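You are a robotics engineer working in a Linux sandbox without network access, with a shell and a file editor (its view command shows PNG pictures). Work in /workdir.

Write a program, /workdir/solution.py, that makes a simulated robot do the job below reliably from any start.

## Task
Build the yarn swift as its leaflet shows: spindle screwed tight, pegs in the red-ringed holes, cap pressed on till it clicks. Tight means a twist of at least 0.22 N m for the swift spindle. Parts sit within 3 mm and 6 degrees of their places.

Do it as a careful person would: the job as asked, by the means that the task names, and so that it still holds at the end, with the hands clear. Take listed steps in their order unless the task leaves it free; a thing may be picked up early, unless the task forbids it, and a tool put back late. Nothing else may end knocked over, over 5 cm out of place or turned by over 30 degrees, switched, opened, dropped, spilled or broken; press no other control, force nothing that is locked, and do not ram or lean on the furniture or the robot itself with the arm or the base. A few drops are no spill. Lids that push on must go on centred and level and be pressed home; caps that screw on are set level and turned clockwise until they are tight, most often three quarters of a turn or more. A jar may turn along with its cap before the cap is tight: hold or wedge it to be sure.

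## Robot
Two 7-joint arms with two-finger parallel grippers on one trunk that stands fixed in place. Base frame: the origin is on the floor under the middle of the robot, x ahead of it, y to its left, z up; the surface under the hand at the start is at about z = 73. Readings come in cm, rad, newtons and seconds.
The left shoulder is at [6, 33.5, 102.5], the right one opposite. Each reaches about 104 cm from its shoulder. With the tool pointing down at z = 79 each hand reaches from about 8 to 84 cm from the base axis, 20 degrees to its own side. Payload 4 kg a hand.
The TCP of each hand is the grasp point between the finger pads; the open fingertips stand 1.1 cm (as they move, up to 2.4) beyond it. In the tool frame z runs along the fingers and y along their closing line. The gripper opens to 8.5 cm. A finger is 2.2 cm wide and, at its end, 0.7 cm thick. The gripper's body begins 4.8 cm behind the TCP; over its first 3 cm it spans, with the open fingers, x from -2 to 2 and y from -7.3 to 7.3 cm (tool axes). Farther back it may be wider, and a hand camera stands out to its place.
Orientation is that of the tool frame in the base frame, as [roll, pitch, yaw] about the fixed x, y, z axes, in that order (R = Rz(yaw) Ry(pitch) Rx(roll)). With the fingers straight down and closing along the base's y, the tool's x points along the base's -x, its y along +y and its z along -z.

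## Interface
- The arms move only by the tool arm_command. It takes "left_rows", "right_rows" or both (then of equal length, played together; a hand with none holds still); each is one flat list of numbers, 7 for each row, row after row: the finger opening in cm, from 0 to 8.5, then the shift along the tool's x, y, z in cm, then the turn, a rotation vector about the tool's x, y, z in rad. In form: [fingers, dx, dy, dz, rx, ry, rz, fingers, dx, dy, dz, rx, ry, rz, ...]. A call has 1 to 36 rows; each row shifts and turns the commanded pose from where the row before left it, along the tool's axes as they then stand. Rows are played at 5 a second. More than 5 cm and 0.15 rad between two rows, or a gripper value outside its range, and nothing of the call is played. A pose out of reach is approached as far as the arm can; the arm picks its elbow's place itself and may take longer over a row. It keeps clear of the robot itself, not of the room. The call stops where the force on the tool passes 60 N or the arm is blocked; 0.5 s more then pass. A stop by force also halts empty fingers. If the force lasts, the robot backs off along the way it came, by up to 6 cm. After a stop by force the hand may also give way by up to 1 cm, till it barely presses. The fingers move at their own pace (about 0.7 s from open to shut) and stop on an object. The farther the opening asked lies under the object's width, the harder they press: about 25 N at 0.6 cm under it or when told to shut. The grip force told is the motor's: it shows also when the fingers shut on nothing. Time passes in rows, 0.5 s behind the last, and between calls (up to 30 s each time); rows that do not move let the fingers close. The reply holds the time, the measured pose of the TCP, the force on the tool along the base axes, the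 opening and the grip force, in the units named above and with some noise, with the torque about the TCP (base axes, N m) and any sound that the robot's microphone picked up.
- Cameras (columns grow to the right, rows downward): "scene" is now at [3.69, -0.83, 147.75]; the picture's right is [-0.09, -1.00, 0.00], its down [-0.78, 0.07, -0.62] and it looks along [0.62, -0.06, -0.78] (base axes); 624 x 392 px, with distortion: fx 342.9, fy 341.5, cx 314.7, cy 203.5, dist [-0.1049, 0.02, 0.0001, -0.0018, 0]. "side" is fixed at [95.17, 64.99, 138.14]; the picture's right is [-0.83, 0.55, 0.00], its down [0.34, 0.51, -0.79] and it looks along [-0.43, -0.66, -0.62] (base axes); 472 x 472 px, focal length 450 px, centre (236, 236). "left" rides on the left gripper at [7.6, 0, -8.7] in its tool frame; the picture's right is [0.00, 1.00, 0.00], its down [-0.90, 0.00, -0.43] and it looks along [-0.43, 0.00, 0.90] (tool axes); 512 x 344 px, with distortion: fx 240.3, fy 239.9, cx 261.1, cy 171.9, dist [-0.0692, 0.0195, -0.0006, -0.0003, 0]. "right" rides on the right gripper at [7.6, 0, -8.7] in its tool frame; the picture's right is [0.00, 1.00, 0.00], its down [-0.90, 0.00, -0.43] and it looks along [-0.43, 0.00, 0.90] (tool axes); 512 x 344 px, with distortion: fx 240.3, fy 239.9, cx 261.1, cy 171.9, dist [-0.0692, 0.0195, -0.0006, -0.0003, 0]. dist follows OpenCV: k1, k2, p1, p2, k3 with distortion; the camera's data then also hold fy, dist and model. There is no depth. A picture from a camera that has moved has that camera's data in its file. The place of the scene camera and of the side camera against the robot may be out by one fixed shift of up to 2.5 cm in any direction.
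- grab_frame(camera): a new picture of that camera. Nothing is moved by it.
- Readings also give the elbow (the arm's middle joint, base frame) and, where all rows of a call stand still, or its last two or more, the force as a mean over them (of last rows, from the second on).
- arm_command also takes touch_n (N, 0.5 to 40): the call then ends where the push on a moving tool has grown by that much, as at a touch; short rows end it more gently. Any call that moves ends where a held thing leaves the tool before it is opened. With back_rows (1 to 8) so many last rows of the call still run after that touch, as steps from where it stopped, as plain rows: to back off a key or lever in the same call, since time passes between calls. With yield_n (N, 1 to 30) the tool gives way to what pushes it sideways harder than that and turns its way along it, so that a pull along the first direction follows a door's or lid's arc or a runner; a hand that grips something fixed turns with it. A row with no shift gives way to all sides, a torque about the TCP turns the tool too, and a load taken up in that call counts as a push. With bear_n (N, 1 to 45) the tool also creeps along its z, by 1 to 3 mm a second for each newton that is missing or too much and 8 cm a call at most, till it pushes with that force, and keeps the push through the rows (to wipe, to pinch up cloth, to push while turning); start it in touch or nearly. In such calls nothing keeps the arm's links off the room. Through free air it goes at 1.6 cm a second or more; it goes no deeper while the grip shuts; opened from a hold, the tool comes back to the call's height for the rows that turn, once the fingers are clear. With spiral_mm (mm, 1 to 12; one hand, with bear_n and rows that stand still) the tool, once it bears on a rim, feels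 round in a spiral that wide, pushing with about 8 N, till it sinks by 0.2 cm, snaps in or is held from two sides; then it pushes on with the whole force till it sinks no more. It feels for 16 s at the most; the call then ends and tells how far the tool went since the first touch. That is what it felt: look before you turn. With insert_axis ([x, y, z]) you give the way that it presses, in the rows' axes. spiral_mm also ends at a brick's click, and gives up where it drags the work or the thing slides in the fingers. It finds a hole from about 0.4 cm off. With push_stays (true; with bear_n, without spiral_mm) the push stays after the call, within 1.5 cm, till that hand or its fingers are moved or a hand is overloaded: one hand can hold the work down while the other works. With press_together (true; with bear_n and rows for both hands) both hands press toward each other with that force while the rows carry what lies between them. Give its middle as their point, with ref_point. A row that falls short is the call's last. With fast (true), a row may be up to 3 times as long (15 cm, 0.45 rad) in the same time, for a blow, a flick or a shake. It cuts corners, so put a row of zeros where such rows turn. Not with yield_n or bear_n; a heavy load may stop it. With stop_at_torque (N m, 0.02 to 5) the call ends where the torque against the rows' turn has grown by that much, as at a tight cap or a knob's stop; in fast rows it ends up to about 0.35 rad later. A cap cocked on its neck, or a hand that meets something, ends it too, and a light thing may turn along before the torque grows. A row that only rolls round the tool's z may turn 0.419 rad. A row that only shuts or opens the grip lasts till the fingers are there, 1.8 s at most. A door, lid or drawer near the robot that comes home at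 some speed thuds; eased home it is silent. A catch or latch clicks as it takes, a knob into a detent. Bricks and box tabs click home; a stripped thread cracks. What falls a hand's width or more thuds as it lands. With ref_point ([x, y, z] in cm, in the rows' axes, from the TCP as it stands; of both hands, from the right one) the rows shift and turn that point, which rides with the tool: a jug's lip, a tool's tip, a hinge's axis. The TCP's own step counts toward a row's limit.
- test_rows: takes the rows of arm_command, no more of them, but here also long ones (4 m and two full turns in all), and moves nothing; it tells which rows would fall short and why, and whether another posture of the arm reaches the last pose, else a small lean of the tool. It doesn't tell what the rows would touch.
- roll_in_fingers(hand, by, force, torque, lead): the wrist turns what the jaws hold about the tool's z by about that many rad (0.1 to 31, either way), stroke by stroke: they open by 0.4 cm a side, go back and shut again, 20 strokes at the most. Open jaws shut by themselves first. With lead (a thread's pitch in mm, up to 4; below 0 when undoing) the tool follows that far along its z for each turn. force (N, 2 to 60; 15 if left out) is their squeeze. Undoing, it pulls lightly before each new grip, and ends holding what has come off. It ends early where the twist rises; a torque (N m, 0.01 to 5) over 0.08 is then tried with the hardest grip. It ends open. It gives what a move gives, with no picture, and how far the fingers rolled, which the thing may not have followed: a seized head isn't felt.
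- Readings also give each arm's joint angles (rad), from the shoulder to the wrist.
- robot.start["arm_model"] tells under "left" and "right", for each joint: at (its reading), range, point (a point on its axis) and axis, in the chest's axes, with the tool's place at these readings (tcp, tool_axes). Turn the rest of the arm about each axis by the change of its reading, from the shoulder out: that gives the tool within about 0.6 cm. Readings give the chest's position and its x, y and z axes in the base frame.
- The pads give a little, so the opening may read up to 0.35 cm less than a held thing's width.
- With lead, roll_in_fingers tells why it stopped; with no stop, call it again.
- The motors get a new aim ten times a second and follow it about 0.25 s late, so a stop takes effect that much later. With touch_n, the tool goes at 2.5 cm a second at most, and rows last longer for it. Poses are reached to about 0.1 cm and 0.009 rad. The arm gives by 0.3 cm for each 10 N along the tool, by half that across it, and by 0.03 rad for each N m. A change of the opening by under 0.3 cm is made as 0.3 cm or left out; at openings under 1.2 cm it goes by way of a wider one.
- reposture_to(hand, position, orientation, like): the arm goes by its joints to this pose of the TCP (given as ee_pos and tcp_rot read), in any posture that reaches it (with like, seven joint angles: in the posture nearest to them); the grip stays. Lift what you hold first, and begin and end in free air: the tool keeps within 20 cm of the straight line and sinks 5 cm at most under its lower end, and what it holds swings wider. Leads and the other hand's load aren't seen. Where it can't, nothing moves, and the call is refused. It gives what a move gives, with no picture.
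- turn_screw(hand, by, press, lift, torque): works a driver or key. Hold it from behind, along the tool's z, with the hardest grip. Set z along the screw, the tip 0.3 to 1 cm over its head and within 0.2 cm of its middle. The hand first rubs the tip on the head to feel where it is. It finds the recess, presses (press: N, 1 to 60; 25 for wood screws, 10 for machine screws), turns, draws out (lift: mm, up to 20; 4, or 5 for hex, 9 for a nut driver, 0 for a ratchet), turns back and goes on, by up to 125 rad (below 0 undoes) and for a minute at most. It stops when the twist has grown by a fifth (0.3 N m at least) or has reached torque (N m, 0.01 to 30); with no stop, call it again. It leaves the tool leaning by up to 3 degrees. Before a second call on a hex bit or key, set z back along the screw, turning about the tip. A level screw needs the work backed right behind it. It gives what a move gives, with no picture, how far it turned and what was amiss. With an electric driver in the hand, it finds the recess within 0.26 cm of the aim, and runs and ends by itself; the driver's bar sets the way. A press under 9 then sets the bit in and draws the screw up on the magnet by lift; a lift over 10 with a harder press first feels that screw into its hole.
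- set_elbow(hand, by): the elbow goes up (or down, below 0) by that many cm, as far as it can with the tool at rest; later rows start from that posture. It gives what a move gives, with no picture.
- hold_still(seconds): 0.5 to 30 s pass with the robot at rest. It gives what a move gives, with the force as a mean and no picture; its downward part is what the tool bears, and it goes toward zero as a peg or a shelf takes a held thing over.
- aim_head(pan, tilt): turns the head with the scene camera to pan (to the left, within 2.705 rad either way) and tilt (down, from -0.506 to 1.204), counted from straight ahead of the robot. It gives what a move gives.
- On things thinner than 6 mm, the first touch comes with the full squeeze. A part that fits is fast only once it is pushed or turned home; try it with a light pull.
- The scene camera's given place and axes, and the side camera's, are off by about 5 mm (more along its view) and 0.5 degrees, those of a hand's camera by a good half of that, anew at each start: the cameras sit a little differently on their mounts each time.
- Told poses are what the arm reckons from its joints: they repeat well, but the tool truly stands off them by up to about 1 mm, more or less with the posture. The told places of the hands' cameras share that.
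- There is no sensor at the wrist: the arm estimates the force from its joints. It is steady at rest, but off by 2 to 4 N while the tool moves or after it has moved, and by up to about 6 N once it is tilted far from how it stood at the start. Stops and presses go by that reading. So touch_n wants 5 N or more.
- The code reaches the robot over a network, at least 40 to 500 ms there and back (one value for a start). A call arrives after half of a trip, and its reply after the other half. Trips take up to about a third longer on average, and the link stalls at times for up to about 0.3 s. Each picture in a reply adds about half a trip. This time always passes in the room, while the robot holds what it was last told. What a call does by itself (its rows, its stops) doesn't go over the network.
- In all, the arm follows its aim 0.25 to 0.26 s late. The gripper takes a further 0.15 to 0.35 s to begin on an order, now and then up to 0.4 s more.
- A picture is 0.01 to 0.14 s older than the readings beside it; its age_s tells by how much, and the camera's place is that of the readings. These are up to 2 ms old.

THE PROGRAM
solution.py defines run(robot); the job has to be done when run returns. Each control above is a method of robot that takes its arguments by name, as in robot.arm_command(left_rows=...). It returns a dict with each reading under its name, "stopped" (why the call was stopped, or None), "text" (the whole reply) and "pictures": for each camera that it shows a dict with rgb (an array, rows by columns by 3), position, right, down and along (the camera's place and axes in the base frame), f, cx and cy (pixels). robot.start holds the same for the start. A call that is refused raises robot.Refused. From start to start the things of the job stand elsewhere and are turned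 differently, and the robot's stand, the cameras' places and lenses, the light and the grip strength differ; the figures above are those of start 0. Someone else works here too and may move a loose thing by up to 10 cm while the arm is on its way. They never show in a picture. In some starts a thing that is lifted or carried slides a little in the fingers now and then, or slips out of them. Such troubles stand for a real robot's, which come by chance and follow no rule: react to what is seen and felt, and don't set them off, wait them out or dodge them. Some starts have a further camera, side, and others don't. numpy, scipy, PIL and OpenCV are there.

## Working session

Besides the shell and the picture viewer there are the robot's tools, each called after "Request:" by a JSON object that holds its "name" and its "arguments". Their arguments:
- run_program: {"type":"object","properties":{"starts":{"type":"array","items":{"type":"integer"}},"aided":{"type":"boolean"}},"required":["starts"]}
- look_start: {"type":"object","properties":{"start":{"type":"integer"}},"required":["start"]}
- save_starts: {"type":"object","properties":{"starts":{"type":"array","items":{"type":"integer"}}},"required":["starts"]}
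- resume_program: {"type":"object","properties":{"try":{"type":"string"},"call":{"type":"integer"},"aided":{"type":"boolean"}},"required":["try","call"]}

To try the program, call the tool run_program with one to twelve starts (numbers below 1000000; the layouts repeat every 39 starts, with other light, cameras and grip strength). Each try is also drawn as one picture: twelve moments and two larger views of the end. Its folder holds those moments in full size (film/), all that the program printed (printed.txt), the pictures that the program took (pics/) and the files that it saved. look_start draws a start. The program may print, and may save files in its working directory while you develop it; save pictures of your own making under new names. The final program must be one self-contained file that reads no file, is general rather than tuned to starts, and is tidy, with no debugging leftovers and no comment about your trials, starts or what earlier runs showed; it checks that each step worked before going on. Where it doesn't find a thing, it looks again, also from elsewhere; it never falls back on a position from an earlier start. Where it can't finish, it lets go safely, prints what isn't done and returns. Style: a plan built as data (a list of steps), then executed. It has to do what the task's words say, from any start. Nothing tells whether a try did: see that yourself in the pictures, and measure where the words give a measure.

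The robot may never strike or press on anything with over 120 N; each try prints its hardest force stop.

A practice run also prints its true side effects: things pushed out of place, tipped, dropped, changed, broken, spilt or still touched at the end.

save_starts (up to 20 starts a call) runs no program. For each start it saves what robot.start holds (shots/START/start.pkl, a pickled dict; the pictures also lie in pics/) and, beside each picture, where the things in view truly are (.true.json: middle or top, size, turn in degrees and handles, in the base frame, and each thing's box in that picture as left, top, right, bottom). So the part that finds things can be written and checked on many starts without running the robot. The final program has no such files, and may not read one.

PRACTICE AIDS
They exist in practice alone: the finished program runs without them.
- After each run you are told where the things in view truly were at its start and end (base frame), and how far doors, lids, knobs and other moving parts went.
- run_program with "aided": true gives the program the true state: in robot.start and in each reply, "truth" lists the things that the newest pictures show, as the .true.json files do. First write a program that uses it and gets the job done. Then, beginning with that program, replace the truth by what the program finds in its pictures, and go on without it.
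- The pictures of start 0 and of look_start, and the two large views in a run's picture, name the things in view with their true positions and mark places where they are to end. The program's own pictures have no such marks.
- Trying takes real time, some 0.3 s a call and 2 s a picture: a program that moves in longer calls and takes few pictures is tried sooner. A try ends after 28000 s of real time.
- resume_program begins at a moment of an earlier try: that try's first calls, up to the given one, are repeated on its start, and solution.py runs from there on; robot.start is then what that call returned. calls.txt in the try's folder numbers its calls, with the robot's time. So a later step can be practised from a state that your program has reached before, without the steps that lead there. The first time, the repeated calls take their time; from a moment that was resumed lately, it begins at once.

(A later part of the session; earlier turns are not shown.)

```bash
cd /workdir && cat src/h_job.py; cat dev/z_dev.py
```

```text
# ---------------------------------------------------------------- the steps

TWIST, PUSHES = 0.3, (28, 40)
# Parts that are held right over their seat, on the base's axis, and so bear being pressed on a rim.
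FELT_IN = ("spindle", "washer", "cap")
# What a hand sweeps as it rolls about its fingers, in the tool's frame.
ROLLING_HAND = Shape([rod((4.5, 2.4), (7.5, -4), (7.5, -8)), rod((10.3, -7.5), (10.3, -16)),
                      rod((4.7, -16), (4.7, -35))])


class Job(Cell):
    """The steps of the plan. Each one checks its outcome, and raises a Setback if it failed."""

    def ways(self, name, start, goals, entry=0.0):
        relief = self.relief(name)
        return transfers(kind_of(name), start, goals, self.arms, relief, relief, entry)

    def free_poses(self, name, part, site, any_way_up=False):
        """Poses on the board in which a part is out of the way, at the nearest few spots."""
        board, relief = self.things["board"], Relief(self.all_but(name), self.floor - 1)
        rests = [lying(part.kind, 0, 0, 0, 0)] if part.kind in BODIES else []
        if any_way_up or part.kind not in ("peg", "spindle"):
            rests.append(shift(-Z * part.shape.low[2]))
        poses = np.empty((0, 4, 4))
        for step, margin in ((3.0, 2.2), (1.5, 1.2)):
            spots = board_poses(board, step, np.arange(0, 180 if name in BARS else 360, 10 * step))
            for rest in rests:
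                points = carry_each(spots, footprint(part.at(rest)) * [1, 1, 0])
                fit = on_board(board, points, -1.0 if name in BARS else 3.0).all(1)
                fit &= relief.clear(points + Z * (margin / 2 + 0.1), margin)
                if site is not None:
                    fit &= room_left(site, name, points) > margin - 1.2
                poses = np.vstack([poses, spots[fit] @ rest])
            if len(poses):
                break
        middles = carry_each(poses, ((part.shape.low + part.shape.high) / 2)[None])[:, 0]
        far = length(middles - middle_of(part)) + np.maximum(middles[:, 0] - 62, 0)
        return poses[np.argsort(far)[:48]]

    def set_aside(self, name, site):
        """Lays a part out of the way, so that it can be fitted from there with one grip."""
        seat = self.seat(name) if self.built else site @ on_site(name)
        goals = self.free_poses(name, self.things[name], site)
        if not len(goals):
            raise Setback(f"there is no room to lay the {name} down")
        there, onward = (self.ways(name, start, goals) for start in (self.things[name].pose, seat))
        costs = [first.cost + min(second.cost, 40) for first, second in zip(there, onward)]
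        if not np.isfinite(min(costs)):
            raise Setback(f"no hand can take the {name} as it lies")
        way = there[np.argmin(costs)]
        self.pick(name, way)
        self.set_down(way.arm, way.goal)

    def in_the_way(self, site):
        loose = [name for name in PARTS[1:] if name in self.things and name not in self.built]
        return [name for name in loose if room_left(site, name, footprint(self.things[name])) < -0.7]

    def make_room(self, site):
        for name in self.in_the_way(site):
            self.set_aside(name, site)

    def set_out(self, name):
        """Puts the foot where there is room for the whole swift, unless it lies there already."""
        missing = [part for part in PARTS if part not in self.things]
        if missing:
            self.search(missing)
        foot = self.things[name].pose
        sites = np.vstack([foot[None], board_poses(self.things["board"], 1.5, np.arange(0, 180, 15))])
        trouble = 1.5 * (np.arange(len(sites)) > 0)
        for site in sites[np.argsort(site_costs(sites, self.things) + trouble)[:40]]:
            if all(len(self.free_poses(part, self.things[part], site)) for part in self.in_the_way(site)):
                self.make_room(site)
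                break
        costs = site_costs(sites, self.things) + trouble
        if costs.argmin() > 0:
            best = np.argsort(costs)[:6]
            ways = self.ways(name, foot, sites[best])
            way = ways[np.argmin(costs[best] + [0.3 * way.cost for way in ways])]
            if way.arm is None:
                raise Setback(f"no hand can take the {name} as it lies")
            self.pick(name, way)
            self.set_down(way.arm, way.goal)
            if not self.locate(name, [way.arm.look()]):
                raise Setback(f"the {name} is not where it was put")
        self.built = [name]

    def fetch(self, name):
        """Takes a part with a grip that can fit it, laying it down anew first if it must."""
        site, entry = self.things["foot"].pose, JOINTS[name].entry
        self.make_room(site)
        for turns_left in (3, 2, 1, 0):
            way = self.ways(name, self.things[name].pose, [self.seat(name)], entry)[0]
            if way.cost < 12 or not turns_left:
                break
            self.set_aside(name, site)
        if way.arm is None:
            raise Setback(f"no grip serves to fit the {name}")
        self.pick(name, way)
        way.arm.destination = inverse(self.seat(name)) @ way.goal
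        return way.arm

    def yields(self, arm, name):
        """Whether the arm of the swift has given way under a peg, as it does when the peg misses the hole."""
        mark, hole = JOINTS[name].marks[0], place_of(self.seat(name))
        motion, share, _ = refit([self.things[mark]], [arm.look()], self.all_but(mark),
                                 (0.15, 0.15, 0.3, 0.02, 0.02, 0.01), (16, 4, 3, 2))
        return share < 0.35 or length(carry(motion, hole) - hole) > 0.6

    def lower(self, arm, lookers, unsure):
        """Lines the held part up by the cameras and lowers it. If it does not go in, lifts it again."""
        name, joint = arm.held_name, JOINTS[arm.held_name]
        for rounds in range(4):
            views = [hand.look() for hand in lookers]
            seat = self.measure(arm, views, unsure and not rounds)
            if self.line_up(arm, views[0].tool, seat, joint.entry + 0.35) < 0.12 and rounds:
                break

        def height():
            return (arm.pose @ arm.held.pose)[2, 3] - seat[2, 3]

        def sinks(push):
            arm.go(raised(arm.aim, joint.release - height() - 0.2), step=0.15, touch_n=push)
            return height() < joint.release + 0.3

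        is_in = sinks(6) or name in FELT_IN and sinks(12)
        if unsure and name in FELT_IN and not is_in:
            play({arm: [arm.aim] * 2}, bear_n=8, spiral_mm=4, insert_axis=(-arm.aim[2, :3]).tolist())
            is_in = sinks(6)
        if is_in and not (name in PEGS and self.yields(arm, name)):
            return True
        arm.go(raised(arm.aim, joint.entry + 0.8 - height()), step=0.4)
        return False

    def fit(self, name):
        """Brings a part over its seat, has the other hand watch, lowers the part and lets it go."""
        if name in self.built:
            return
        arm, joint = self.holder_of(name) or self.fetch(name), JOINTS[name]
        self.travel(arm, raised(self.seat(name) @ arm.destination @ inverse(arm.held.pose), joint.entry + 1.4))
        mouth = place_of(self.seat(name)) + Z * (joint.entry + arm.held.shape.low[2] + 0.4)
        lookers = self.arms[::arm.sign] if self.watch(arm.other, mouth) else [arm]
        for hand in self.arms:
            hand.heard_click = False
        if not any(self.lower(arm, lookers, unsure) for unsure in (False, True, True)):
            raise Setback(f"the {name} did not go in")
        self.let_go(arm)
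        self.confirm(name, [arm.look(), arm.other.look()], joint.rest)

    def holds(self, arm, sweeping):
        """Grips on the ends of the base that keep clear of a rolling hand, with their costs."""
        tools = np.array([self.things[name].pose @ turn(Z * end) @ shift([8.3, 0, 0.25 + 1.1 * np.sin(tilt)])
                          @ turn(Y * tilt) @ DOWN @ turn(Z * roll) @ shift(-Z * fingertip(WIDTHS[name]))
                          for name in BASE[:2] for end in (0, np.pi) for roll in (0, np.pi)
                          for tilt in np.arange(25, 61, 5) * DEG])
        costs, _ = hand_costs(arm, tools, self.relief(*BASE[:2]), WIDTHS["foot"] + PLAY[1], HOVER)
        points = hand_points(arm, WIDTHS["foot"])
        gaps = np.array([sweeping.distance(carry(tool, points)).min() for tool in tools])
        costs += np.where(gaps < 1.5, np.inf, 4 - gaps) - 0.15 * arm.sign * tools[:, 1, 3]
        return tools, costs

    def tighten(self, name):
        """Screws the spindle down with one hand while the other keeps the base from turning."""
        knob = raised(self.seat(name), 1.3 + fingertip(WIDTHS[name]))
        turning = np.array([pose @ DOWN for pose in likenesses(name, knob)])
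        plans = []
        for arm in self.arms:
            costs, wrists = hand_costs(arm, turning, self.relief(name), WIDTHS[name] + PLAY[0], HOVER)
            costs += 0.3 * np.abs(wrists)
            holds, hold_costs = self.holds(arm.other, Thing("palm", ROLLING_HAND, turning[0]))
            plans.append((costs.min() + hold_costs.min(), arm, turning[costs.argmin()], holds[hold_costs.argmin()]))
        cost, arm, tool, hold = min(plans, key=lambda plan: plan[0])
        if not np.isfinite(cost):
            raise Setback("the hands cannot both get at the base")
        helper, foot = arm.other, self.things["foot"]
        tool, hold = inverse(foot.pose) @ tool, inverse(foot.pose) @ hold

        def close_in(hand, grip, opening):
            hand.opening = opening
            self.travel(hand, raised(self.things["foot"].pose @ grip, HOVER))
            if not self.locate("foot", [hand.look()]):
                raise Setback("the base is not where it was")
            goal = self.things["foot"].pose @ grip
            hand.go(raised(goal, HOVER - 1))
            if not hand.go(goal, step=0.5, touch_n=8) and hand.pose[2, 3] > goal[2, 3] + 0.3:
                raise Setback("the fingers met something above the base")

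        close_in(helper, hold, WIDTHS["foot"] + PLAY[1])
        helper.fingers(WIDTHS["foot"] - SQUEEZE)
        if not helper.grips(WIDTHS["foot"]):
            raise Setback("the fingers did not close on the base")
        close_in(arm, tool, WIDTHS[name] + PLAY[0])
        for _ in range(5):
            arm.call("roll_in_fingers", by=31.0, force=20, torque=TWIST, lead=10 * THREAD_PITCH)
            if arm.stopped:
                break
        tight = "torque asked" in (arm.stopped or "")
        arm.fingers(WIDTHS[name] + PLAY[1])
        helper.fingers(WIDTHS["foot"] + PLAY[1])
        arm.go(raised(arm.aim, HOVER + 1), step=1.5)
        helper.go(raised(helper.aim, HOVER), step=1.5)
        if self.confirm(name, [arm.look(), helper.look()]) > 0.25 or not tight:
            raise Setback(f"the {name} is not tight yet")

    def press(self, name):
        """Pushes the cap home with shut fingertips, till it clicks."""
        if any(arm.heard_click for arm in self.arms):
            return
        tops = likenesses(name, raised(self.seat(name), CAP_HEIGHT))
        tools = np.vstack([tops @ turn(Y * tilt * DEG) @ DOWN @ shift(-Z * fingertip(0)) for tilt in (0, -12, 12)])
        plans = []
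        for arm in self.arms:
            costs, wrists = hand_costs(arm, tools, self.relief(name), 0, HOVER)
            costs += 0.15 * np.abs(wrists - arm.joints[6]) + 0.05 * length(place_of(arm.pose - tops[0]))
            plans.append((costs.min(), arm, tools[costs.argmin()]))
        cost, arm, tool = min(plans, key=lambda plan: plan[0])
        if not np.isfinite(cost):
            raise Setback(f"no hand can get at the {name}")
        self.travel(arm, raised(tool, 3.0))
        arm.fingers(0)
        arm.go(raised(tool, 0.6), step=0.6)
        for push in PUSHES:
            arm.go(raised(tool, -2.0), step=0.1, touch_n=push)
            arm.go(raised(tool, 0.6), step=0.6)
            if arm.heard_click:
                break
        arm.go(raised(tool, HOVER), step=1.2)
        arm.fingers(FULL_OPENING)
        self.confirm(name, [arm.look(), arm.other.look()])
        if not arm.heard_click:
            raise Setback(f"the {name} did not click")

    def inspect(self, _):
        """Looks at the whole swift from both sides, to see that nothing has come out of it."""
        hub = place_of(self.seat("cap"))
        views = [arm.look() for arm in self.arms if self.watch(arm, hub, (25, 38), (36, 42))]
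        if not (views and self.locate("foot", views) and self.locate("dark arm", views)):
            raise Setback("the swift is not where it was")
        for name in (*PEGS, "cap"):
            spread = (0.1,) * 3 + (0.01,) * 3
            _, share, amount = refit([self.things[name]], views, self.all_but(name), spread, (4, 3, 2))
            if share < 0.25 and amount > 5 * share:
                self.built.remove(name)
                del self.things[name]
                raise Setback(f"the {name} does not show in its seat")

    def stand_clear(self, _):
        for arm in self.arms:
            self.park(arm)

    def put_down(self, arm, any_way_up=False):
        """Leaves the held part on a free spot of the board. Tells whether there was one for it, as it is held."""
        part = arm.held.at(arm.pose @ arm.held.pose)
        goals = self.free_poses(arm.held_name, part, self.things["foot"].pose if self.built else None, any_way_up)
        goals = np.array([likenesses(part.kind, goal) for goal in goals]).reshape(-1, 4, 4)
        costs, _ = hand_costs(arm, goals @ inverse(arm.held.pose), self.relief(), WIDTHS[part.kind] + PLAY[1], 2.0)
        if np.isfinite(costs).any():
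            self.set_down(arm, goals[costs.argmin()])
        return arm.held is None

    def give_up(self, arm):
        """Empties the hand, if need be right below where it is, and takes it away."""
        with suppress(Setback):
            if arm.held:
                self.put_down(arm, True)
        if arm.held:
            arm.go(raised(arm.aim, self.floor - arm.aim[2, 3]), step=0.4, touch_n=6)
            self.let_go(arm)
        self.park(arm)

    def look_round(self, _):
        self.survey()

    def recover(self, name):
        """After a setback: frees the hands, and looks for the part and the swift again."""
        places = []
        for arm in self.arms:
            if arm.held and arm.width < WIDTHS[arm.held.kind] - 0.5:
                places.append(np.r_[place_of(arm.pose @ arm.held.pose)[:2], self.floor])
                arm.held = None
            if arm.held is None and arm.width < FULL_OPENING - 1:
                arm.fingers(arm.width + 1.5)
            if arm.pose[2, 3] < self.floor + 22:
                arm.go(raised(arm.aim, 5.0), step=1.2)
        if "board" in self.things:
            sought = [part for part in ("foot", "dark arm") if part in self.built]
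            sought += [name] if name in PARTS and name not in self.built and not self.holder_of(name) else []
            places += [place_of(self.things[part].pose) for part in sought[::-1] if part in self.things]
            self.search(sought, places)
        if self.built == ["foot"] and np.isinf(site_costs(self.things["foot"].pose[None], self.things)[0]):
            self.built = []
        for arm in self.arms:
            if arm.held and not self.put_down(arm) and arm.destination is None:
                raise Setback(f"there is no room to lay the {arm.held_name} down")


# ================================================================ development hooks
import pickle, time as _time, base64, zlib
np.set_printoptions(suppress=True, linewidth=200, precision=3)
LOG = open('log.txt', 'w')
COUNT = [0, 0]
def note(*a):
    print(*a, file=LOG, flush=True)
def six(P):
    return np.r_[P[:3, 3], rotation_vector(P)]
class Spy:
    def __init__(s, robot):
        s._r = robot; s.start = robot.start; s.Refused = robot.Refused; s.truth = {}; s.t = 0; s.pics = []
    def __getattr__(s, name):
        f = getattr(s._r, name)
        def call(**k):
            r = f(**k); COUNT[0] += 1
            if name == 'grab_frame':
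                p = r['pictures'][k['camera']]; s.pics.append(dict(p, call=COUNT[0], cam=k['camera']))
                note(f'  #{COUNT[0]} look {k["camera"]} pic{len(s.pics)-1}')
                return r
            s.t = r.get('time', s.t); s.last = r
            sides = [h for h in ('left', 'right') if h + '_rows' in k or k.get('hand') == h] or ['left', 'right']
            o = {a: b for a, b in k.items() if not a.endswith('_rows') and a not in ('like', 'orientation', 'hand')}
            n = max([len(b) // 7 for a, b in k.items() if a.endswith('_rows')] + [0])
            for h in sides:
                if h + '_ee_pos' not in r: note(r['text']); break
                note(f'  #{COUNT[0]} t{s.t:.1f} {name[:7]} {h[0]} n{n} {o or ""} p{r[h+"_ee_pos"]} w{r[h+"_width"]} F{r[h+"_wrist_force"]} M{r[h+"_moment"]}',
                     f'q{np.round(r[h+"_joint angles"],1).tolist()}' if n > 8 or name == 'reposture_to' else '', r['stopped'] or '')
            extra = [l for l in r['text'].split('\n') if not l.startswith(('left_', 'right_', 'time', 'chest', 'head'))]
            if extra and (o or 'heard' in r['text']): note('     >', ' | '.join(extra)[:400])
            return r
        return call
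def overlay(view, things, blockers, scale=3, pad=20):
    im = cv2.resize(np.clip(view.image[:, :, ::-1], 0, 255).astype(np.uint8), None, fx=scale, fy=scale, interpolation=cv2.INTER_CUBIC)
    allp = [np.zeros((0, 2))]
    for t, bl in zip(things, blockers):
        _, px, nr, w = visible_edges(view, t, bl); allp.append(px)
        for p, ww in zip(px, w):
            cv2.circle(im, tuple(int(v) for v in np.round(((p + 0.5) * scale - 0.5) * 16)), 14, (255, 255, 0) if ww > 0.35 else (255, 0, 255), -1, cv2.LINE_AA, 4)
    allp = np.vstack(allp)
    if len(allp):
        lo = np.maximum((allp.min(0) - pad) * scale, 0).astype(int); hi = ((allp.max(0) + pad) * scale).astype(int)
        im = im[lo[1]:hi[1], lo[0]:hi[0]]
    return im
_adjust = adjust
DRAW = [None]
def adjust(sights, spreads, reaches):
    values, scores = _adjust(sights, spreads, reaches)
    if DRAW[0]:
        COUNT[1] += 1
        note(f'     fit{COUNT[1]} {DRAW[0]}', *values.round(3), ' '.join(f'{s.thing.kind[:4]}:{a:.0f}/{b:.0f}' for s, (a, b) in zip(sights, scores)))
        for k, v in enumerate(dict.fromkeys(s.view for s in sights)):
            ss = [s for s in sights if s.view is v]
            cv2.imwrite(f'fit{COUNT[1]:03d}_{k}.jpg', overlay(v, [moved(s, values) for s in ss], [s.blockers for s in ss]))
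    return values, scores
def trace(cls, name, draw=False):
    if not hasattr(cls, name): return
    f = getattr(cls, name)
    def g(self, *a, **k):
        d = ' '.join(x if isinstance(x, str) else x.side if isinstance(x, Arm) else getattr(x, 'part', '') if isinstance(x, tuple) and hasattr(x, 'part') else f'[{x.arm.side} cost {x.cost:.1f} open {x.opening:.1f}]' if isinstance(x, Transfer) else '' for x in a)
        note(f'{name} {d}'); old = DRAW[0]; DRAW[0] = name if draw else None
        try: return f(self, *a, **k)
        except Setback as e:
            note(f'  SETBACK in {name}: {e}'); raise
        finally: DRAW[0] = old
    setattr(cls, name, g)
for _n in ('survey', 'pick', 'let_go', 'park', 'watch', 'travel', 'line_up', 'search', 'set_down', 'set_aside', 'recover', 'fit', 'tighten', 'set_out', 'find_again', 'find_loose', 'lower', 'press', 'inspect', 'put_down', 'give_up'):
    trace(Job, _n)
for _n in ('locate', 'compare', 'yields', 'turns_out_reversed'):
    trace(Job, _n, True)
def state(cell, number):
    return dict(things={n: (t.kind, t.pose) for n, t in cell.things.items()}, built=list(cell.built), floor=cell.floor, number=number,
                arms=[dict(mount=a.mount, aim=a.aim, opening=a.opening, held=a.held and (a.held.kind, a.held.pose), held_name=a.held_name, destination=a.destination) for a in cell.arms],
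                model=cell.arms[0].robot.start['arm_model'], call=COUNT[0])
SEEN = {}
def save(cell, tag, number):
    note(f'=== {tag} at call {COUNT[0]}')
    for n, t in cell.things.items():
        if n != 'leaflet' and (n not in SEEN or not np.allclose(SEEN[n], t.pose)):
            note(f'      {n:10s}', t.pose[:3, 3].round(2), t.pose[:3, 2].round(2) if t.pose[2, 2] < .999 else '', round(yaw_of(t.pose) / DEG, 1)); SEEN[n] = t.pose
    pickle.dump(state(cell, number), open(f'state_{COUNT[0]}.pkl', 'wb'))
def begin(robot):
    spy = Spy(robot)
    S = pickle.loads(zlib.decompress(base64.b64decode(RESUME))) if RESUME else None
    if S:
        spy.start = dict(robot.start, arm_model=S['model']); COUNT[0] = S['call']
        spy.start.setdefault('chest position', [0, 0, 102.47]); spy.start.setdefault('chest axes', np.eye(3))
    cell = Job(spy)
    if S:
        cell.things = {n: Thing(k, SHAPES[k], p) for n, (k, p) in S['things'].items()}; cell.built = S['built']; cell.floor = S['floor']
        for a, d in zip(cell.arms, S['arms']):
            a.mount, a.aim, a.opening, a.held_name, a.destination = d['mount'], d['aim'], d['opening'], d['held_name'], d['destination']
            a.held = d['held'] and Thing(d['held'][0], SHAPES[d['held'][0]], d['held'][1])
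    return spy, cell, S['number'] if S else 0
def finish(spy):
    pickle.dump(spy.pics, open('pics.pkl', 'wb'))
STOP = None
def run(robot):
    spy, job, first = begin(robot)
    for action in {s.action for s in PLAN}:
        def wrapped(part, action=action, f=getattr(job, action)):
            f(part); save(job, f'{action} {part}', PLAN.index(Step(action, part)) + 1)
        setattr(job, action, wrapped)
    try:
        left = carry_out(job, PLAN[:STOP], robot.Refused, PLAN[:first])
        if left:
            print('Not done', left[0]); save(job, 'gave up', PLAN.index(left[0]))
            for arm in job.arms:
                with suppress(Setback, robot.Refused): job.give_up(arm)
    finally:
        finish(spy); print('sim time', spy.t, 'calls', COUNT[0])
```

Request:
{"name": "run_program", "arguments": {"starts": [18,10,13,16,1,20,21,24,25,26]}}

```text
start 18: the program ran to its end; ended at 818 s after 290 calls; force stops 0; side effects: none; picture: runs/018_start18/film.png
truly, at the start (base frame, cm): swift foot middle [69.8, -2.5, 74.9], turned 85.0 degrees; short cross bar middle [66.0, 28.0, 74.9], turned 0.0 degrees; white nylon washer middle [59.5, 38.0, 74.9], turned -90.0 degrees; dark swift arm middle [49.5, 25.0, 74.7], turned -90.0 degrees; pale swift arm middle [59.4, -4.4, 74.7], turned 92.0 degrees; skein peg middle [64.5, -22.0, 78.9], turned -90.0 degrees; skein peg middle [64.5, -31.0, 78.9], turned -90.0 degrees; skein peg middle [72.5, -22.0, 78.9], turned -90.0 degrees; skein peg middle [72.5, -31.0, 78.9], turned -90.0 degrees; swift spindle middle [73.0, 36.8, 76.0], turned 91.0 degrees; red spindle cap middle [57.9, -35.6, 75.2], turned -35.0 degrees; green work board middle [73.5, 3.0, 74.4], turned -90.0 degrees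; yarn swift leaflet middle [92.6, 3.0, 87.2], turned -90.0 degrees
truly, at the end (base frame, cm): swift foot middle [53.6, -7.2, 74.9], turned 135.0 degrees; short cross bar middle [53.6, -7.2, 74.9], turned 45.0 degrees; white nylon washer middle [53.6, -7.3, 79.5], turned -118.0 degrees; dark swift arm middle [53.5, -7.2, 80.5], turned 179.0 degrees; pale swift arm middle [53.6, -7.2, 80.5], turned 89.0 degrees; skein peg middle [67.5, -7.4, 84.7], turned -76.0 degrees; skein peg middle [39.5, -7.1, 84.7], turned -42.0 degrees; skein peg middle [53.8, 6.7, 84.7], turned -61.0 degrees; skein peg middle [53.3, -21.2, 84.7], turned -72.0 degrees; swift spindle middle [53.6, -7.2, 78.4], turned -177.0 degrees; red spindle cap middle [53.6, -7.2, 82.8], turned -13.0 degrees; red jumper middle [62.5, -57.4, 75.3], its own corners (two of the hem, then the upper outer ends) [[59.4, -51.2, 73.3], [71.4, -66.1, 73.3], [62.9, -64.6, 76.5], [59.7, -55.5, 73.1]], the middle of its top edge [68.8, -57.4, 73.4], 18% lying open
sim time 818.2 calls 290

start 10: the program ran to its end; ended at 885 s after 327 calls; force stops 0; side effects: none; picture: runs/018_start10/film.png
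truly, at the start (base frame, cm): swift foot middle [65.4, -6.9, 74.9], turned -165.0 degrees; short cross bar middle [60.6, 13.1, 74.9], turned -18.0 degrees; white nylon washer middle [55.3, 27.4, 74.9], turned -91.0 degrees; dark swift arm middle [45.1, 14.5, 74.7], turned -91.0 degrees; pale swift arm middle [42.6, -35.3, 74.7], turned -90.0 degrees; skein peg middle [59.4, -32.7, 78.9], turned -91.0 degrees; skein peg middle [59.2, -41.7, 78.9], turned -91.0 degrees; skein peg middle [67.4, -32.8, 78.9], turned -91.0 degrees; skein peg middle [67.2, -41.8, 78.9], turned -91.0 degrees; swift spindle middle [67.5, 30.0, 76.1], turned 55.0 degrees; red spindle cap middle [55.0, -16.6, 75.2], turned -2.0 degrees; red jumper middle [57.5, -67.4, 75.3], its own corners (two of the hem, then the upper outer ends) [[54.4, -61.2, 73.3], [66.4, -76.1, 73.3], [57.9, -74.6, 76.5], [54.7, -65.5, 73.1]], the middle of its top edge [63.8, -67.4, 73.4], 18% lying open
truly, at the end (base frame, cm): swift foot middle [59.6, 1.8, 74.9], turned 178.0 degrees; short cross bar middle [59.6, 1.8, 74.9], turned -90.0 degrees; white nylon washer middle [59.6, 1.8, 79.5], turned -109.0 degrees; dark swift arm middle [59.6, 1.8, 80.5], turned -136.0 degrees; pale swift arm middle [59.6, 1.8, 80.5], turned -46.0 degrees; skein peg middle [49.5, -7.9, 84.7], turned -61.0 degrees; skein peg middle [69.8, 11.4, 84.7], turned -77.0 degrees; skein peg middle [69.3, -8.4, 84.7], turned -75.0 degrees; skein peg middle [49.9, 11.9, 84.7], turned -31.0 degrees; swift spindle middle [59.6, 1.8, 78.4], turned -102.0 degrees; red spindle cap middle [59.6, 1.8, 82.9], turned 11.0 degrees; red jumper middle [57.5, -67.4, 75.3], its own corners (two of the hem, then the upper outer ends) [[54.4, -61.2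, 73.3], [66.4, -76.1, 73.3], [57.9, -74.6, 76.5], [54.7, -65.5, 73.1]], the middle of its top edge [63.8, -67.4, 73.4], 18% lying open
cross bar (fit): the left hand did not get there (stopped in row 7 (left hand): the held thing left the tool; the commanded pose is now the measured one)
cross bar (fit): the cross bar did not come up (stopped in row 5 (left hand): the held thing left the tool; the commanded pose is now the measured one)
sim time 885.2 calls 327

start 13: the program ran to its end; ended at 882 s after 290 calls; force stops 0; side effects: none; picture: runs/018_start13/film.png
truly, at the start (base frame, cm): swift foot middle [72.4, -16.2, 74.9], turned 145.0 degrees; short cross bar middle [77.5, 9.3, 74.9], turned 56.0 degrees; white nylon washer middle [63.3, 22.6, 74.9], turned -89.0 degrees; dark swift arm middle [53.5, 9.5, 74.7], turned -89.0 degrees; pale swift arm middle [54.2, -34.5, 74.7], turned -89.0 degrees; skein peg middle [69.2, -37.3, 78.9], turned -89.0 degrees; skein peg middle [69.3, -46.3, 78.9], turned -89.0 degrees; skein peg middle [77.2, -37.2, 78.9], turned -89.0 degrees; skein peg middle [77.3, -46.2, 78.9], turned -89.0 degrees; swift spindle middle [69.2, 29.7, 76.0], turned -91.0 degrees; red spindle cap middle [58.7, -37.6, 75.2], turned -14.0 degrees; red jumper middle [67.5, -72.5, 75.3], its own corners (two of the hem, then the upper outer ends) [[64.4, -66.2, 73.3], [76.4, -81.1, 73.3], [67.9, -79.6, 76.5], [64.7, -70.5, 73.1]], the middle of its top edge [73.8, -72.4, 73.4], 18% lying open
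truly, at the end (base frame, cm): swift foot middle [68.7, -13.2, 74.9], turned 91.0 degrees; short cross bar middle [68.7, -13.2, 74.9], turned 1.0 degrees; white nylon washer middle [68.7, -13.2, 79.5], turned -88.0 degrees; dark swift arm middle [68.7, -13.2, 80.5], turned -44.0 degrees; pale swift arm middle [68.7, -13.2, 80.5], turned 46.0 degrees; skein peg middle [78.8, -23.0, 84.7], turned -89.0 degrees; skein peg middle [58.7, -3.4, 84.7], turned -57.0 degrees; skein peg middle [78.5, -3.2, 84.7], turned -74.0 degrees; skein peg middle [58.9, -23.2, 84.7], turned -55.0 degrees; swift spindle middle [68.7, -13.2, 78.4], turned -109.0 degrees; red spindle cap middle [68.7, -13.2, 82.8], turned -14.0 degrees; red jumper middle [67.5, -72.5, 75.3], its own corners (two of the hem, then the upper outer ends) [[64.4, -66.2, 73.3], [76.4, -81.1, 73.3], [67.9, -79.6, 76.5], [64.7, -70.5, 73.1]], the middle of its top edge [73.8, -72.4, 73.4], 18% lying open
sim time 881.4 calls 290

start 16: the program ran to its end; ended at 725 s after 274 calls; force stops 0; side effects: none; picture: runs/018_start16/film.png
truly, at the start (base frame, cm): swift foot middle [39.1, -7.2, 74.9], turned 71.0 degrees; short cross bar middle [52.9, 19.4, 74.9], turned 135.0 degrees; white nylon washer middle [39.2, 32.2, 74.9], turned -90.0 degrees; dark swift arm middle [29.2, 19.2, 74.7], turned -90.0 degrees; pale swift arm middle [29.2, -24.8, 74.7], turned -90.0 degrees; skein peg middle [44.2, -27.8, 78.9], turned -90.0 degrees; skein peg middle [44.2, -36.8, 78.9], turned -90.0 degrees; skein peg middle [52.2, -27.8, 78.9], turned -90.0 degrees; skein peg middle [52.2, -36.8, 78.9], turned -90.0 degrees; swift spindle middle [48.5, 38.5, 76.0], turned 81.0 degrees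; red spindle cap middle [37.8, -24.9, 75.2], turned -107.0 degrees; green work board middle [53.2, -2.8, 74.4], turned -90.0 degrees; red jumper middle [42.5, -62.5, 75.3], its own corners (two of the hem, then the upper outer ends) [[39.4, -56.2, 73.3], [51.4, -71.1, 73.3], [42.9, -69.6, 76.5], [39.7, -60.5, 73.1]], the middle of its top edge [48.8, -62.4, 73.4], 18% lying open; yarn swift leaflet middle [72.2, -2.8, 87.2], turned -90.0 degrees
truly, at the end (base frame, cm): swift foot middle [43.4, 0.8, 74.9], turned 90.0 degrees; short cross bar middle [43.4, 0.8, 74.9], turned -180.0 degrees; white nylon washer middle [43.4, 0.8, 79.5], turned -120.0 degrees; dark swift arm middle [43.5, 0.8, 80.5], turned -44.0 degrees; pale swift arm middle [43.5, 0.8, 80.5], turned -134.0 degrees; skein peg middle [53.4, -9.0, 84.7], turned -74.0 degrees; skein peg middle [33.5, 10.6, 84.7], turned -31.0 degrees; skein peg middle [53.3, 10.8, 84.7], turned -58.0 degrees; skein peg middle [33.6, -9.2, 84.7], turned -47.0 degrees; swift spindle middle [43.4, 0.8, 78.4], turned -60.0 degrees; red spindle cap middle [43.4, 0.8, 82.8], turned -92.0 degrees; red jumper middle [42.5, -62.5, 75.3], its own corners (two of the hem, then the upper outer ends) [[39.4, -56.2, 73.3], [51.4, -71.1, 73.3], [42.9, -69.6, 76.5], [39.7, -60.5, 73.1]], the middle of its top edge [48.8, -62.4, 73.4], 18% lying open
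sim time 724.5 calls 274

start 1: the program ran to its end; ended at 608 s after 179 calls; force stops 0; side effects: none; picture: runs/018_start1/film.png
truly, at the start (base frame, cm): swift foot middle [58.0, 9.1, 74.9], turned 73.0 degrees; short cross bar middle [57.2, 22.0, 74.9], turned 2.0 degrees; white nylon washer middle [50.5, 31.8, 74.9], turned -88.0 degrees; dark swift arm middle [40.8, 18.6, 74.7], turned -88.0 degrees; pale swift arm middle [42.0, -25.4, 74.7], turned -88.0 degrees; skein peg middle [57.0, -28.0, 78.9], turned -88.0 degrees; skein peg middle [57.3, -37.0, 78.9], turned -88.0 degrees; skein peg middle [65.0, -27.8, 78.9], turned -88.0 degrees; skein peg middle [65.3, -36.8, 78.9], turned -88.0 degrees; swift spindle middle [57.2, 32.8, 76.1], turned 146.0 degrees; red spindle cap middle [69.7, -12.5, 75.2], turned -104.0 degrees; green work board middle [65.4, -2.8, 74.4], turned -88.0 degrees; yarn swift leaflet middle [84.4, -2.3, 87.2], turned -88.0 degrees; red jumper middle [52.5, -62.4, 75.3], its own corners (two of the hem, then the upper outer ends) [[49.4, -56.2, 73.3], [61.4, -71.1, 73.3], [52.9, -69.6, 76.5], [49.7, -60.5, 73.1]], the middle of its top edge [58.8, -62.4, 73.4], 18% lying open
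truly, at the end (base frame, cm): swift foot middle [55.7, 12.5, 74.9], turned 0.0 degrees; short cross bar middle [55.7, 12.5, 74.9], turned 92.0 degrees; white nylon washer middle [55.7, 12.5, 79.5], turned -98.0 degrees; dark swift arm middle [55.8, 12.5, 80.5], turned -135.0 degrees; pale swift arm middle [42.2, -25.0, 74.7], turned -90.0 degrees; skein peg middle [57.0, -28.0, 78.9], turned -88.0 degrees; skein peg middle [57.3, -37.0, 78.9], turned -88.0 degrees; skein peg middle [65.0, -27.8, 78.9], turned -88.0 degrees; skein peg middle [65.3, -36.8, 78.9], turned -88.0 degrees; swift spindle middle [55.7, 12.5, 78.4], turned 45.0 degrees; red spindle cap middle [69.7, -12.5, 75.2], turned -104.0 degrees; red jumper middle [52.5, -62.4, 75.3], its own corners (two of the hem, then the upper outer ends) [[49.4, -56.2, 73.3], [61.4, -71.1, 73.3], [52.9, -69.6, 76.5], [49.7, -60.5, 73.1]], the middle of its top edge [58.8, -62.4, 73.4], 18% lying open
pale arm (fit): the left hand did not get there (stopped in row 4 (left hand): the held thing left the tool; the commanded pose is now the measured one)
pale arm (fit): the left hand did not get there (stopped in row 3 (left hand): the held thing left the tool; the commanded pose is now the measured one)
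pale arm (fit): the pale arm is not where it was
pale arm (fit): the left hand did not get there (stopped in row 4 (left hand): the held thing left the tool; the commanded pose is now the measured one)
Not done Step(action='fit', part='pale arm')
sim time 607.7 calls 179

start 20: the program ran to its end; ended at 706 s after 276 calls; force stops 0; side effects: none; picture: runs/018_start20/film.png
truly, at the start (base frame, cm): swift foot middle [65.1, -2.3, 74.9], turned 178.0 degrees; short cross bar middle [63.5, 23.2, 74.9], turned 49.0 degrees; white nylon washer middle [54.6, 38.1, 74.9], turned -90.0 degrees; dark swift arm middle [44.6, 25.1, 74.7], turned -90.0 degrees; pale swift arm middle [44.4, -18.9, 74.7], turned -90.0 degrees; skein peg middle [59.4, -21.9, 78.9], turned -90.0 degrees; skein peg middle [59.4, -30.9, 78.9], turned -90.0 degrees; skein peg middle [67.4, -21.9, 78.9], turned -90.0 degrees; skein peg middle [67.4, -30.9, 78.9], turned -90.0 degrees; swift spindle middle [66.3, 43.0, 76.0], turned -132.0 degrees; red spindle cap middle [59.9, -16.8, 75.2], turned -10.0 degrees; red jumper middle [57.5, -57.4, 75.3], its own corners (two of the hem, then the upper outer ends) [[54.4, -51.2, 73.3], [66.4, -66.1, 73.3], [57.9, -64.6, 76.5], [54.7, -55.5, 73.1]], the middle of its top edge [63.8, -57.4, 73.4], 18% lying open; green work board middle [68.5, 3.1, 74.4], turned -90.0 degrees
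truly, at the end (base frame, cm): swift foot middle [59.3, -1.0, 74.9], turned 90.0 degrees; short cross bar middle [59.3, -1.0, 74.9], turned 0.0 degrees; white nylon washer middle [59.3, -1.0, 79.5], turned -117.0 degrees; dark swift arm middle [59.3, -1.0, 80.5], turned -45.0 degrees; pale swift arm middle [59.3, -1.0, 80.5], turned -135.0 degrees; skein peg middle [49.5, 8.9, 84.7], turned -57.0 degrees; skein peg middle [69.2, -10.9, 84.7], turned -85.0 degrees; skein peg middle [49.4, -10.9, 84.7], turned -71.0 degrees; skein peg middle [69.2, 8.8, 84.7], turned -82.0 degrees; swift spindle middle [59.3, -1.0, 78.4], turned 137.0 degrees; red spindle cap middle [59.3, -1.0, 82.8], turned 12.0 degrees; red jumper middle [57.5, -57.4, 75.3], its own corners (two of the hem, then the upper outer ends) [[54.4, -51.2, 73.3], [66.4, -66.1, 73.3], [57.9, -64.6, 76.5], [54.7, -55.5, 73.1]], the middle of its top edge [63.8, -57.4, 73.4], 18% lying open
cap (fit): the cap is not where it was
sim time 706.3 calls 276

start 21: the program ran to its end; ended at 833 s after 330 calls; force stops 0; side effects: none; picture: runs/018_start21/film.png
truly, at the start (base frame, cm): swift foot middle [66.8, -2.8, 74.9], turned 145.0 degrees; short cross bar middle [70.4, 35.3, 74.9], turned 177.0 degrees; white nylon washer middle [64.5, 28.0, 74.9], turned -90.0 degrees; dark swift arm middle [54.5, 15.0, 74.7], turned -90.0 degrees; pale swift arm middle [53.0, -35.4, 74.7], turned 83.0 degrees; skein peg middle [69.5, -32.0, 78.9], turned -90.0 degrees; skein peg middle [69.5, -41.0, 78.9], turned -90.0 degrees; skein peg middle [77.5, -32.0, 78.9], turned -90.0 degrees; skein peg middle [77.5, -41.0, 78.9], turned -90.0 degrees; swift spindle middle [67.6, 19.4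, 76.0], turned 2.0 degrees; red spindle cap middle [60.5, -25.5, 75.2], turned -65.0 degrees; red jumper middle [67.5, -67.5, 75.3], its own corners (two of the hem, then the upper outer ends) [[64.4, -61.2, 73.3], [76.4, -76.1, 73.3], [67.9, -74.6, 76.5], [64.7, -65.5, 73.1]], the middle of its top edge [73.8, -67.4, 73.4], 18% lying open
truly, at the end (base frame, cm): swift foot middle [63.1, -9.7, 74.9], turned 88.0 degrees; short cross bar middle [63.1, -9.7, 74.9], turned 179.0 degrees; white nylon washer middle [63.1, -9.7, 79.5], turned -115.0 degrees; dark swift arm middle [63.1, -9.7, 80.5], turned -48.0 degrees; pale swift arm middle [63.1, -9.7, 80.5], turned 43.0 degrees; skein peg middle [53.7, 0.6, 84.7], turned -47.0 degrees; skein peg middle [72.6, -20.1, 84.7], turned -74.0 degrees; skein peg middle [52.8, -19.2, 84.7], turned -62.0 degrees; skein peg middle [73.4, -0.2, 84.7], turned -65.0 degrees; swift spindle middle [63.1, -9.7, 78.4], turned 163.0 degrees; red spindle cap middle [63.1, -9.7, 82.8], turned -67.0 degrees; red jumper middle [67.5, -67.5, 75.3], its own corners (two of the hem, then the upper outer ends) [[64.4, -61.2, 73.3], [76.4, -76.1, 73.3], [67.9, -74.6, 76.5], [64.7, -65.5, 73.1]], the middle of its top edge [73.8, -67.4, 73.4], 18% lying open
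cross bar (fit): the cross bar is not where it was
foot (set out): the foot is not where it was
foot (set out): the foot is not where it was
foot (set out): the foot is not where it was
sim time 832.6 calls 330

start 24: the program ran to its end; ended at 716 s after 285 calls; force stops 0; side effects: none; picture: runs/018_start24/film.png
truly, at the start (base frame, cm): swift foot middle [65.0, -8.9, 74.9], turned 36.0 degrees; short cross bar middle [64.4, 16.6, 74.9], turned -165.0 degrees; white nylon washer middle [54.1, 27.4, 74.9], turned -91.0 degrees; dark swift arm middle [42.9, 13.3, 74.7], turned 86.0 degrees; pale swift arm middle [43.1, -29.4, 74.7], turned -91.0 degrees; skein peg middle [58.1, -32.6, 78.9], turned -91.0 degrees; skein peg middle [57.9, -41.6, 78.9], turned -91.0 degrees; skein peg middle [66.1, -32.8, 78.9], turned -91.0 degrees; skein peg middle [65.9, -41.8, 78.9], turned -91.0 degrees; swift spindle middle [61.4, 30.0, 76.0], turned -15.0 degrees; red spindle cap middle [71.3, -49.5, 75.2], turned 148.0 degrees; red jumper middle [52.5, -67.4, 75.3], its own corners (two of the hem, then the upper outer ends) [[49.4, -61.2, 73.3], [61.4, -76.1, 73.3], [52.9, -74.6, 76.5], [49.7, -65.5, 73.1]], the middle of its top edge [58.8, -67.4, 73.4], 18% lying open
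truly, at the end (base frame, cm): swift foot middle [58.2, -2.6, 74.9], turned 90.0 degrees; short cross bar middle [58.2, -2.5, 74.9], turned -180.0 degrees; white nylon washer middle [58.2, -2.6, 79.5], turned -102.0 degrees; dark swift arm middle [58.2, -2.6, 80.5], turned 135.0 degrees; pale swift arm middle [58.2, -2.6, 80.5], turned -135.0 degrees; skein peg middle [68.2, -12.5, 84.7], turned -75.0 degrees; skein peg middle [48.3, 7.3, 84.7], turned -33.0 degrees; skein peg middle [68.1, 7.3, 84.7], turned -77.0 degrees; skein peg middle [48.3, -12.5, 84.7], turned -50.0 degrees; swift spindle middle [58.2, -2.6, 78.4], turned 140.0 degrees; red spindle cap middle [58.3, -2.6, 82.9], turned -168.0 degrees; red jumper middle [52.5, -67.4, 75.3], its own corners (two of the hem, then the upper outer ends) [[49.4, -61.2, 73.3], [61.4, -76.1, 73.3], [52.9, -74.6, 76.5], [49.7, -65.5, 73.1]], the middle of its top edge [58.8, -67.4, 73.4], 18% lying open
sim time 716.0 calls 285

start 25: the program ran to its end; ended at 756 s after 289 calls; force stops 0; side effects: none; picture: runs/018_start25/film.png
truly, at the start (base frame, cm): swift foot middle [67.5, 6.9, 74.9], turned 62.0 degrees; short cross bar middle [58.3, 27.5, 74.9], turned -179.0 degrees; white nylon washer middle [53.5, 37.9, 74.9], turned -92.0 degrees; dark swift arm middle [43.1, 25.2, 74.7], turned -92.0 degrees; pale swift arm middle [41.6, -18.7, 74.7], turned -92.0 degrees; skein peg middle [56.5, -22.3, 78.9], turned -92.0 degrees; skein peg middle [56.2, -31.2, 78.9], turned -92.0 degrees; skein peg middle [64.5, -22.5, 78.9], turned -92.0 degrees; skein peg middle [64.2, -31.5, 78.9], turned -92.0 degrees; swift spindle middle [71.2, 33.8, 76.0], turned 56.0 degrees; red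 spindle cap middle [60.3, -13.5, 75.2], turned 147.0 degrees; green work board middle [66.3, 2.4, 74.4], turned -92.0 degrees; yarn swift leaflet middle [85.4, 1.8, 87.2], turned -92.0 degrees
truly, at the end (base frame, cm): swift foot middle [57.2, 6.3, 74.9], turned 89.0 degrees; short cross bar middle [57.2, 6.4, 74.9], turned 179.0 degrees; white nylon washer middle [57.2, 6.3, 79.5], turned -121.0 degrees; dark swift arm middle [57.2, 6.3, 80.5], turned -46.0 degrees; pale swift arm middle [57.2, 6.3, 80.5], turned -137.0 degrees; skein peg middle [66.9, -3.8, 84.7], turned -92.0 degrees; skein peg middle [47.5, 16.4, 84.7], turned -61.0 degrees; skein peg middle [67.4, 15.9, 84.7], turned -80.0 degrees; skein peg middle [47.0, -3.3, 84.7], turned -52.0 degrees; swift spindle middle [57.2, 6.3, 78.4], turned -162.0 degrees; red spindle cap middle [57.2, 6.3, 82.8], turned 160.0 degrees; red jumper middle [52.5, -57.4, 75.3], its own corners (two of the hem, then the upper outer ends) [[49.4, -51.2, 73.3], [61.4, -66.1, 73.3], [52.9, -64.6, 76.5], [49.7, -55.5, 73.1]], the middle of its top edge [58.8, -57.4, 73.4], 18% lying open
sim time 756.2 calls 289

start 26: the program ran to its end; ended at 458 s after 102 calls; force stops 0; side effects: none; picture: runs/018_start26/film.png
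truly, at the start (base frame, cm): swift foot middle [57.0, -11.3, 74.9], turned -47.0 degrees; short cross bar middle [68.8, 13.4, 74.9], turned -124.0 degrees; white nylon washer middle [56.8, 28.2, 74.9], turned -91.0 degrees; dark swift arm middle [46.6, 15.4, 74.7], turned -91.0 degrees; pale swift arm middle [45.9, -28.6, 74.7], turned -91.0 degrees; skein peg middle [60.9, -31.9, 78.9], turned -91.0 degrees; skein peg middle [60.8, -40.9, 78.9], turned -91.0 degrees; skein peg middle [68.9, -32.0, 78.9], turned -91.0 degrees; skein peg middle [68.8, -41.0, 78.9], turned -91.0 degrees; swift spindle middle [71.7, 30.7, 76.0], turned -75.0 degrees; red spindle cap middle [66.0, -23.4, 75.2], turned -117.0 degrees; red jumper middle [57.5, -67.5, 75.3], its own corners (two of the hem, then the upper outer ends) [[54.4, -61.2, 73.3], [66.4, -76.1, 73.3], [57.9, -74.6, 76.5], [54.7, -65.5, 73.1]], the middle of its top edge [63.8, -67.4, 73.4], 18% lying open; green work board middle [70.3, -7.0, 74.4], turned -91.0 degrees
truly, at the end (base frame, cm): swift foot middle [57.0, -11.3, 74.9], turned -47.0 degrees; short cross bar middle [68.8, 13.4, 74.9], turned -124.0 degrees; white nylon washer middle [56.8, 28.2, 74.9], turned -91.0 degrees; dark swift arm middle [46.6, 15.4, 74.7], turned -91.0 degrees; pale swift arm middle [45.9, -28.6, 74.7], turned -91.0 degrees; skein peg middle [60.9, -31.9, 78.9], turned -91.0 degrees; skein peg middle [60.8, -40.9, 78.9], turned -91.0 degrees; skein peg middle [68.9, -32.0, 78.9], turned -91.0 degrees; skein peg middle [68.8, -41.0, 78.9], turned -91.0 degrees; swift spindle middle [71.7, 30.7, 76.0], turned -75.0 degrees; red spindle cap middle [66.0, -23.4, 75.2], turned -117.0 degrees; red jumper middle [57.5,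 -67.5, 75.3], its own corners (two of the hem, then the upper outer ends) [[54.4, -61.2, 73.3], [66.4, -76.1, 73.3], [57.9, -74.6, 76.5], [54.7, -65.5, 73.1]], the middle of its top edge [63.8, -67.4, 73.4], 18% lying open
foot (set out): the pale arm does not show anywhere
foot (set out): the pale arm does not show anywhere
foot (set out): the pale arm does not show anywhere
foot (set out): the pale arm does not show anywhere
Not done Step(action='set_out', part='foot')
sim time 457.5 calls 102
```

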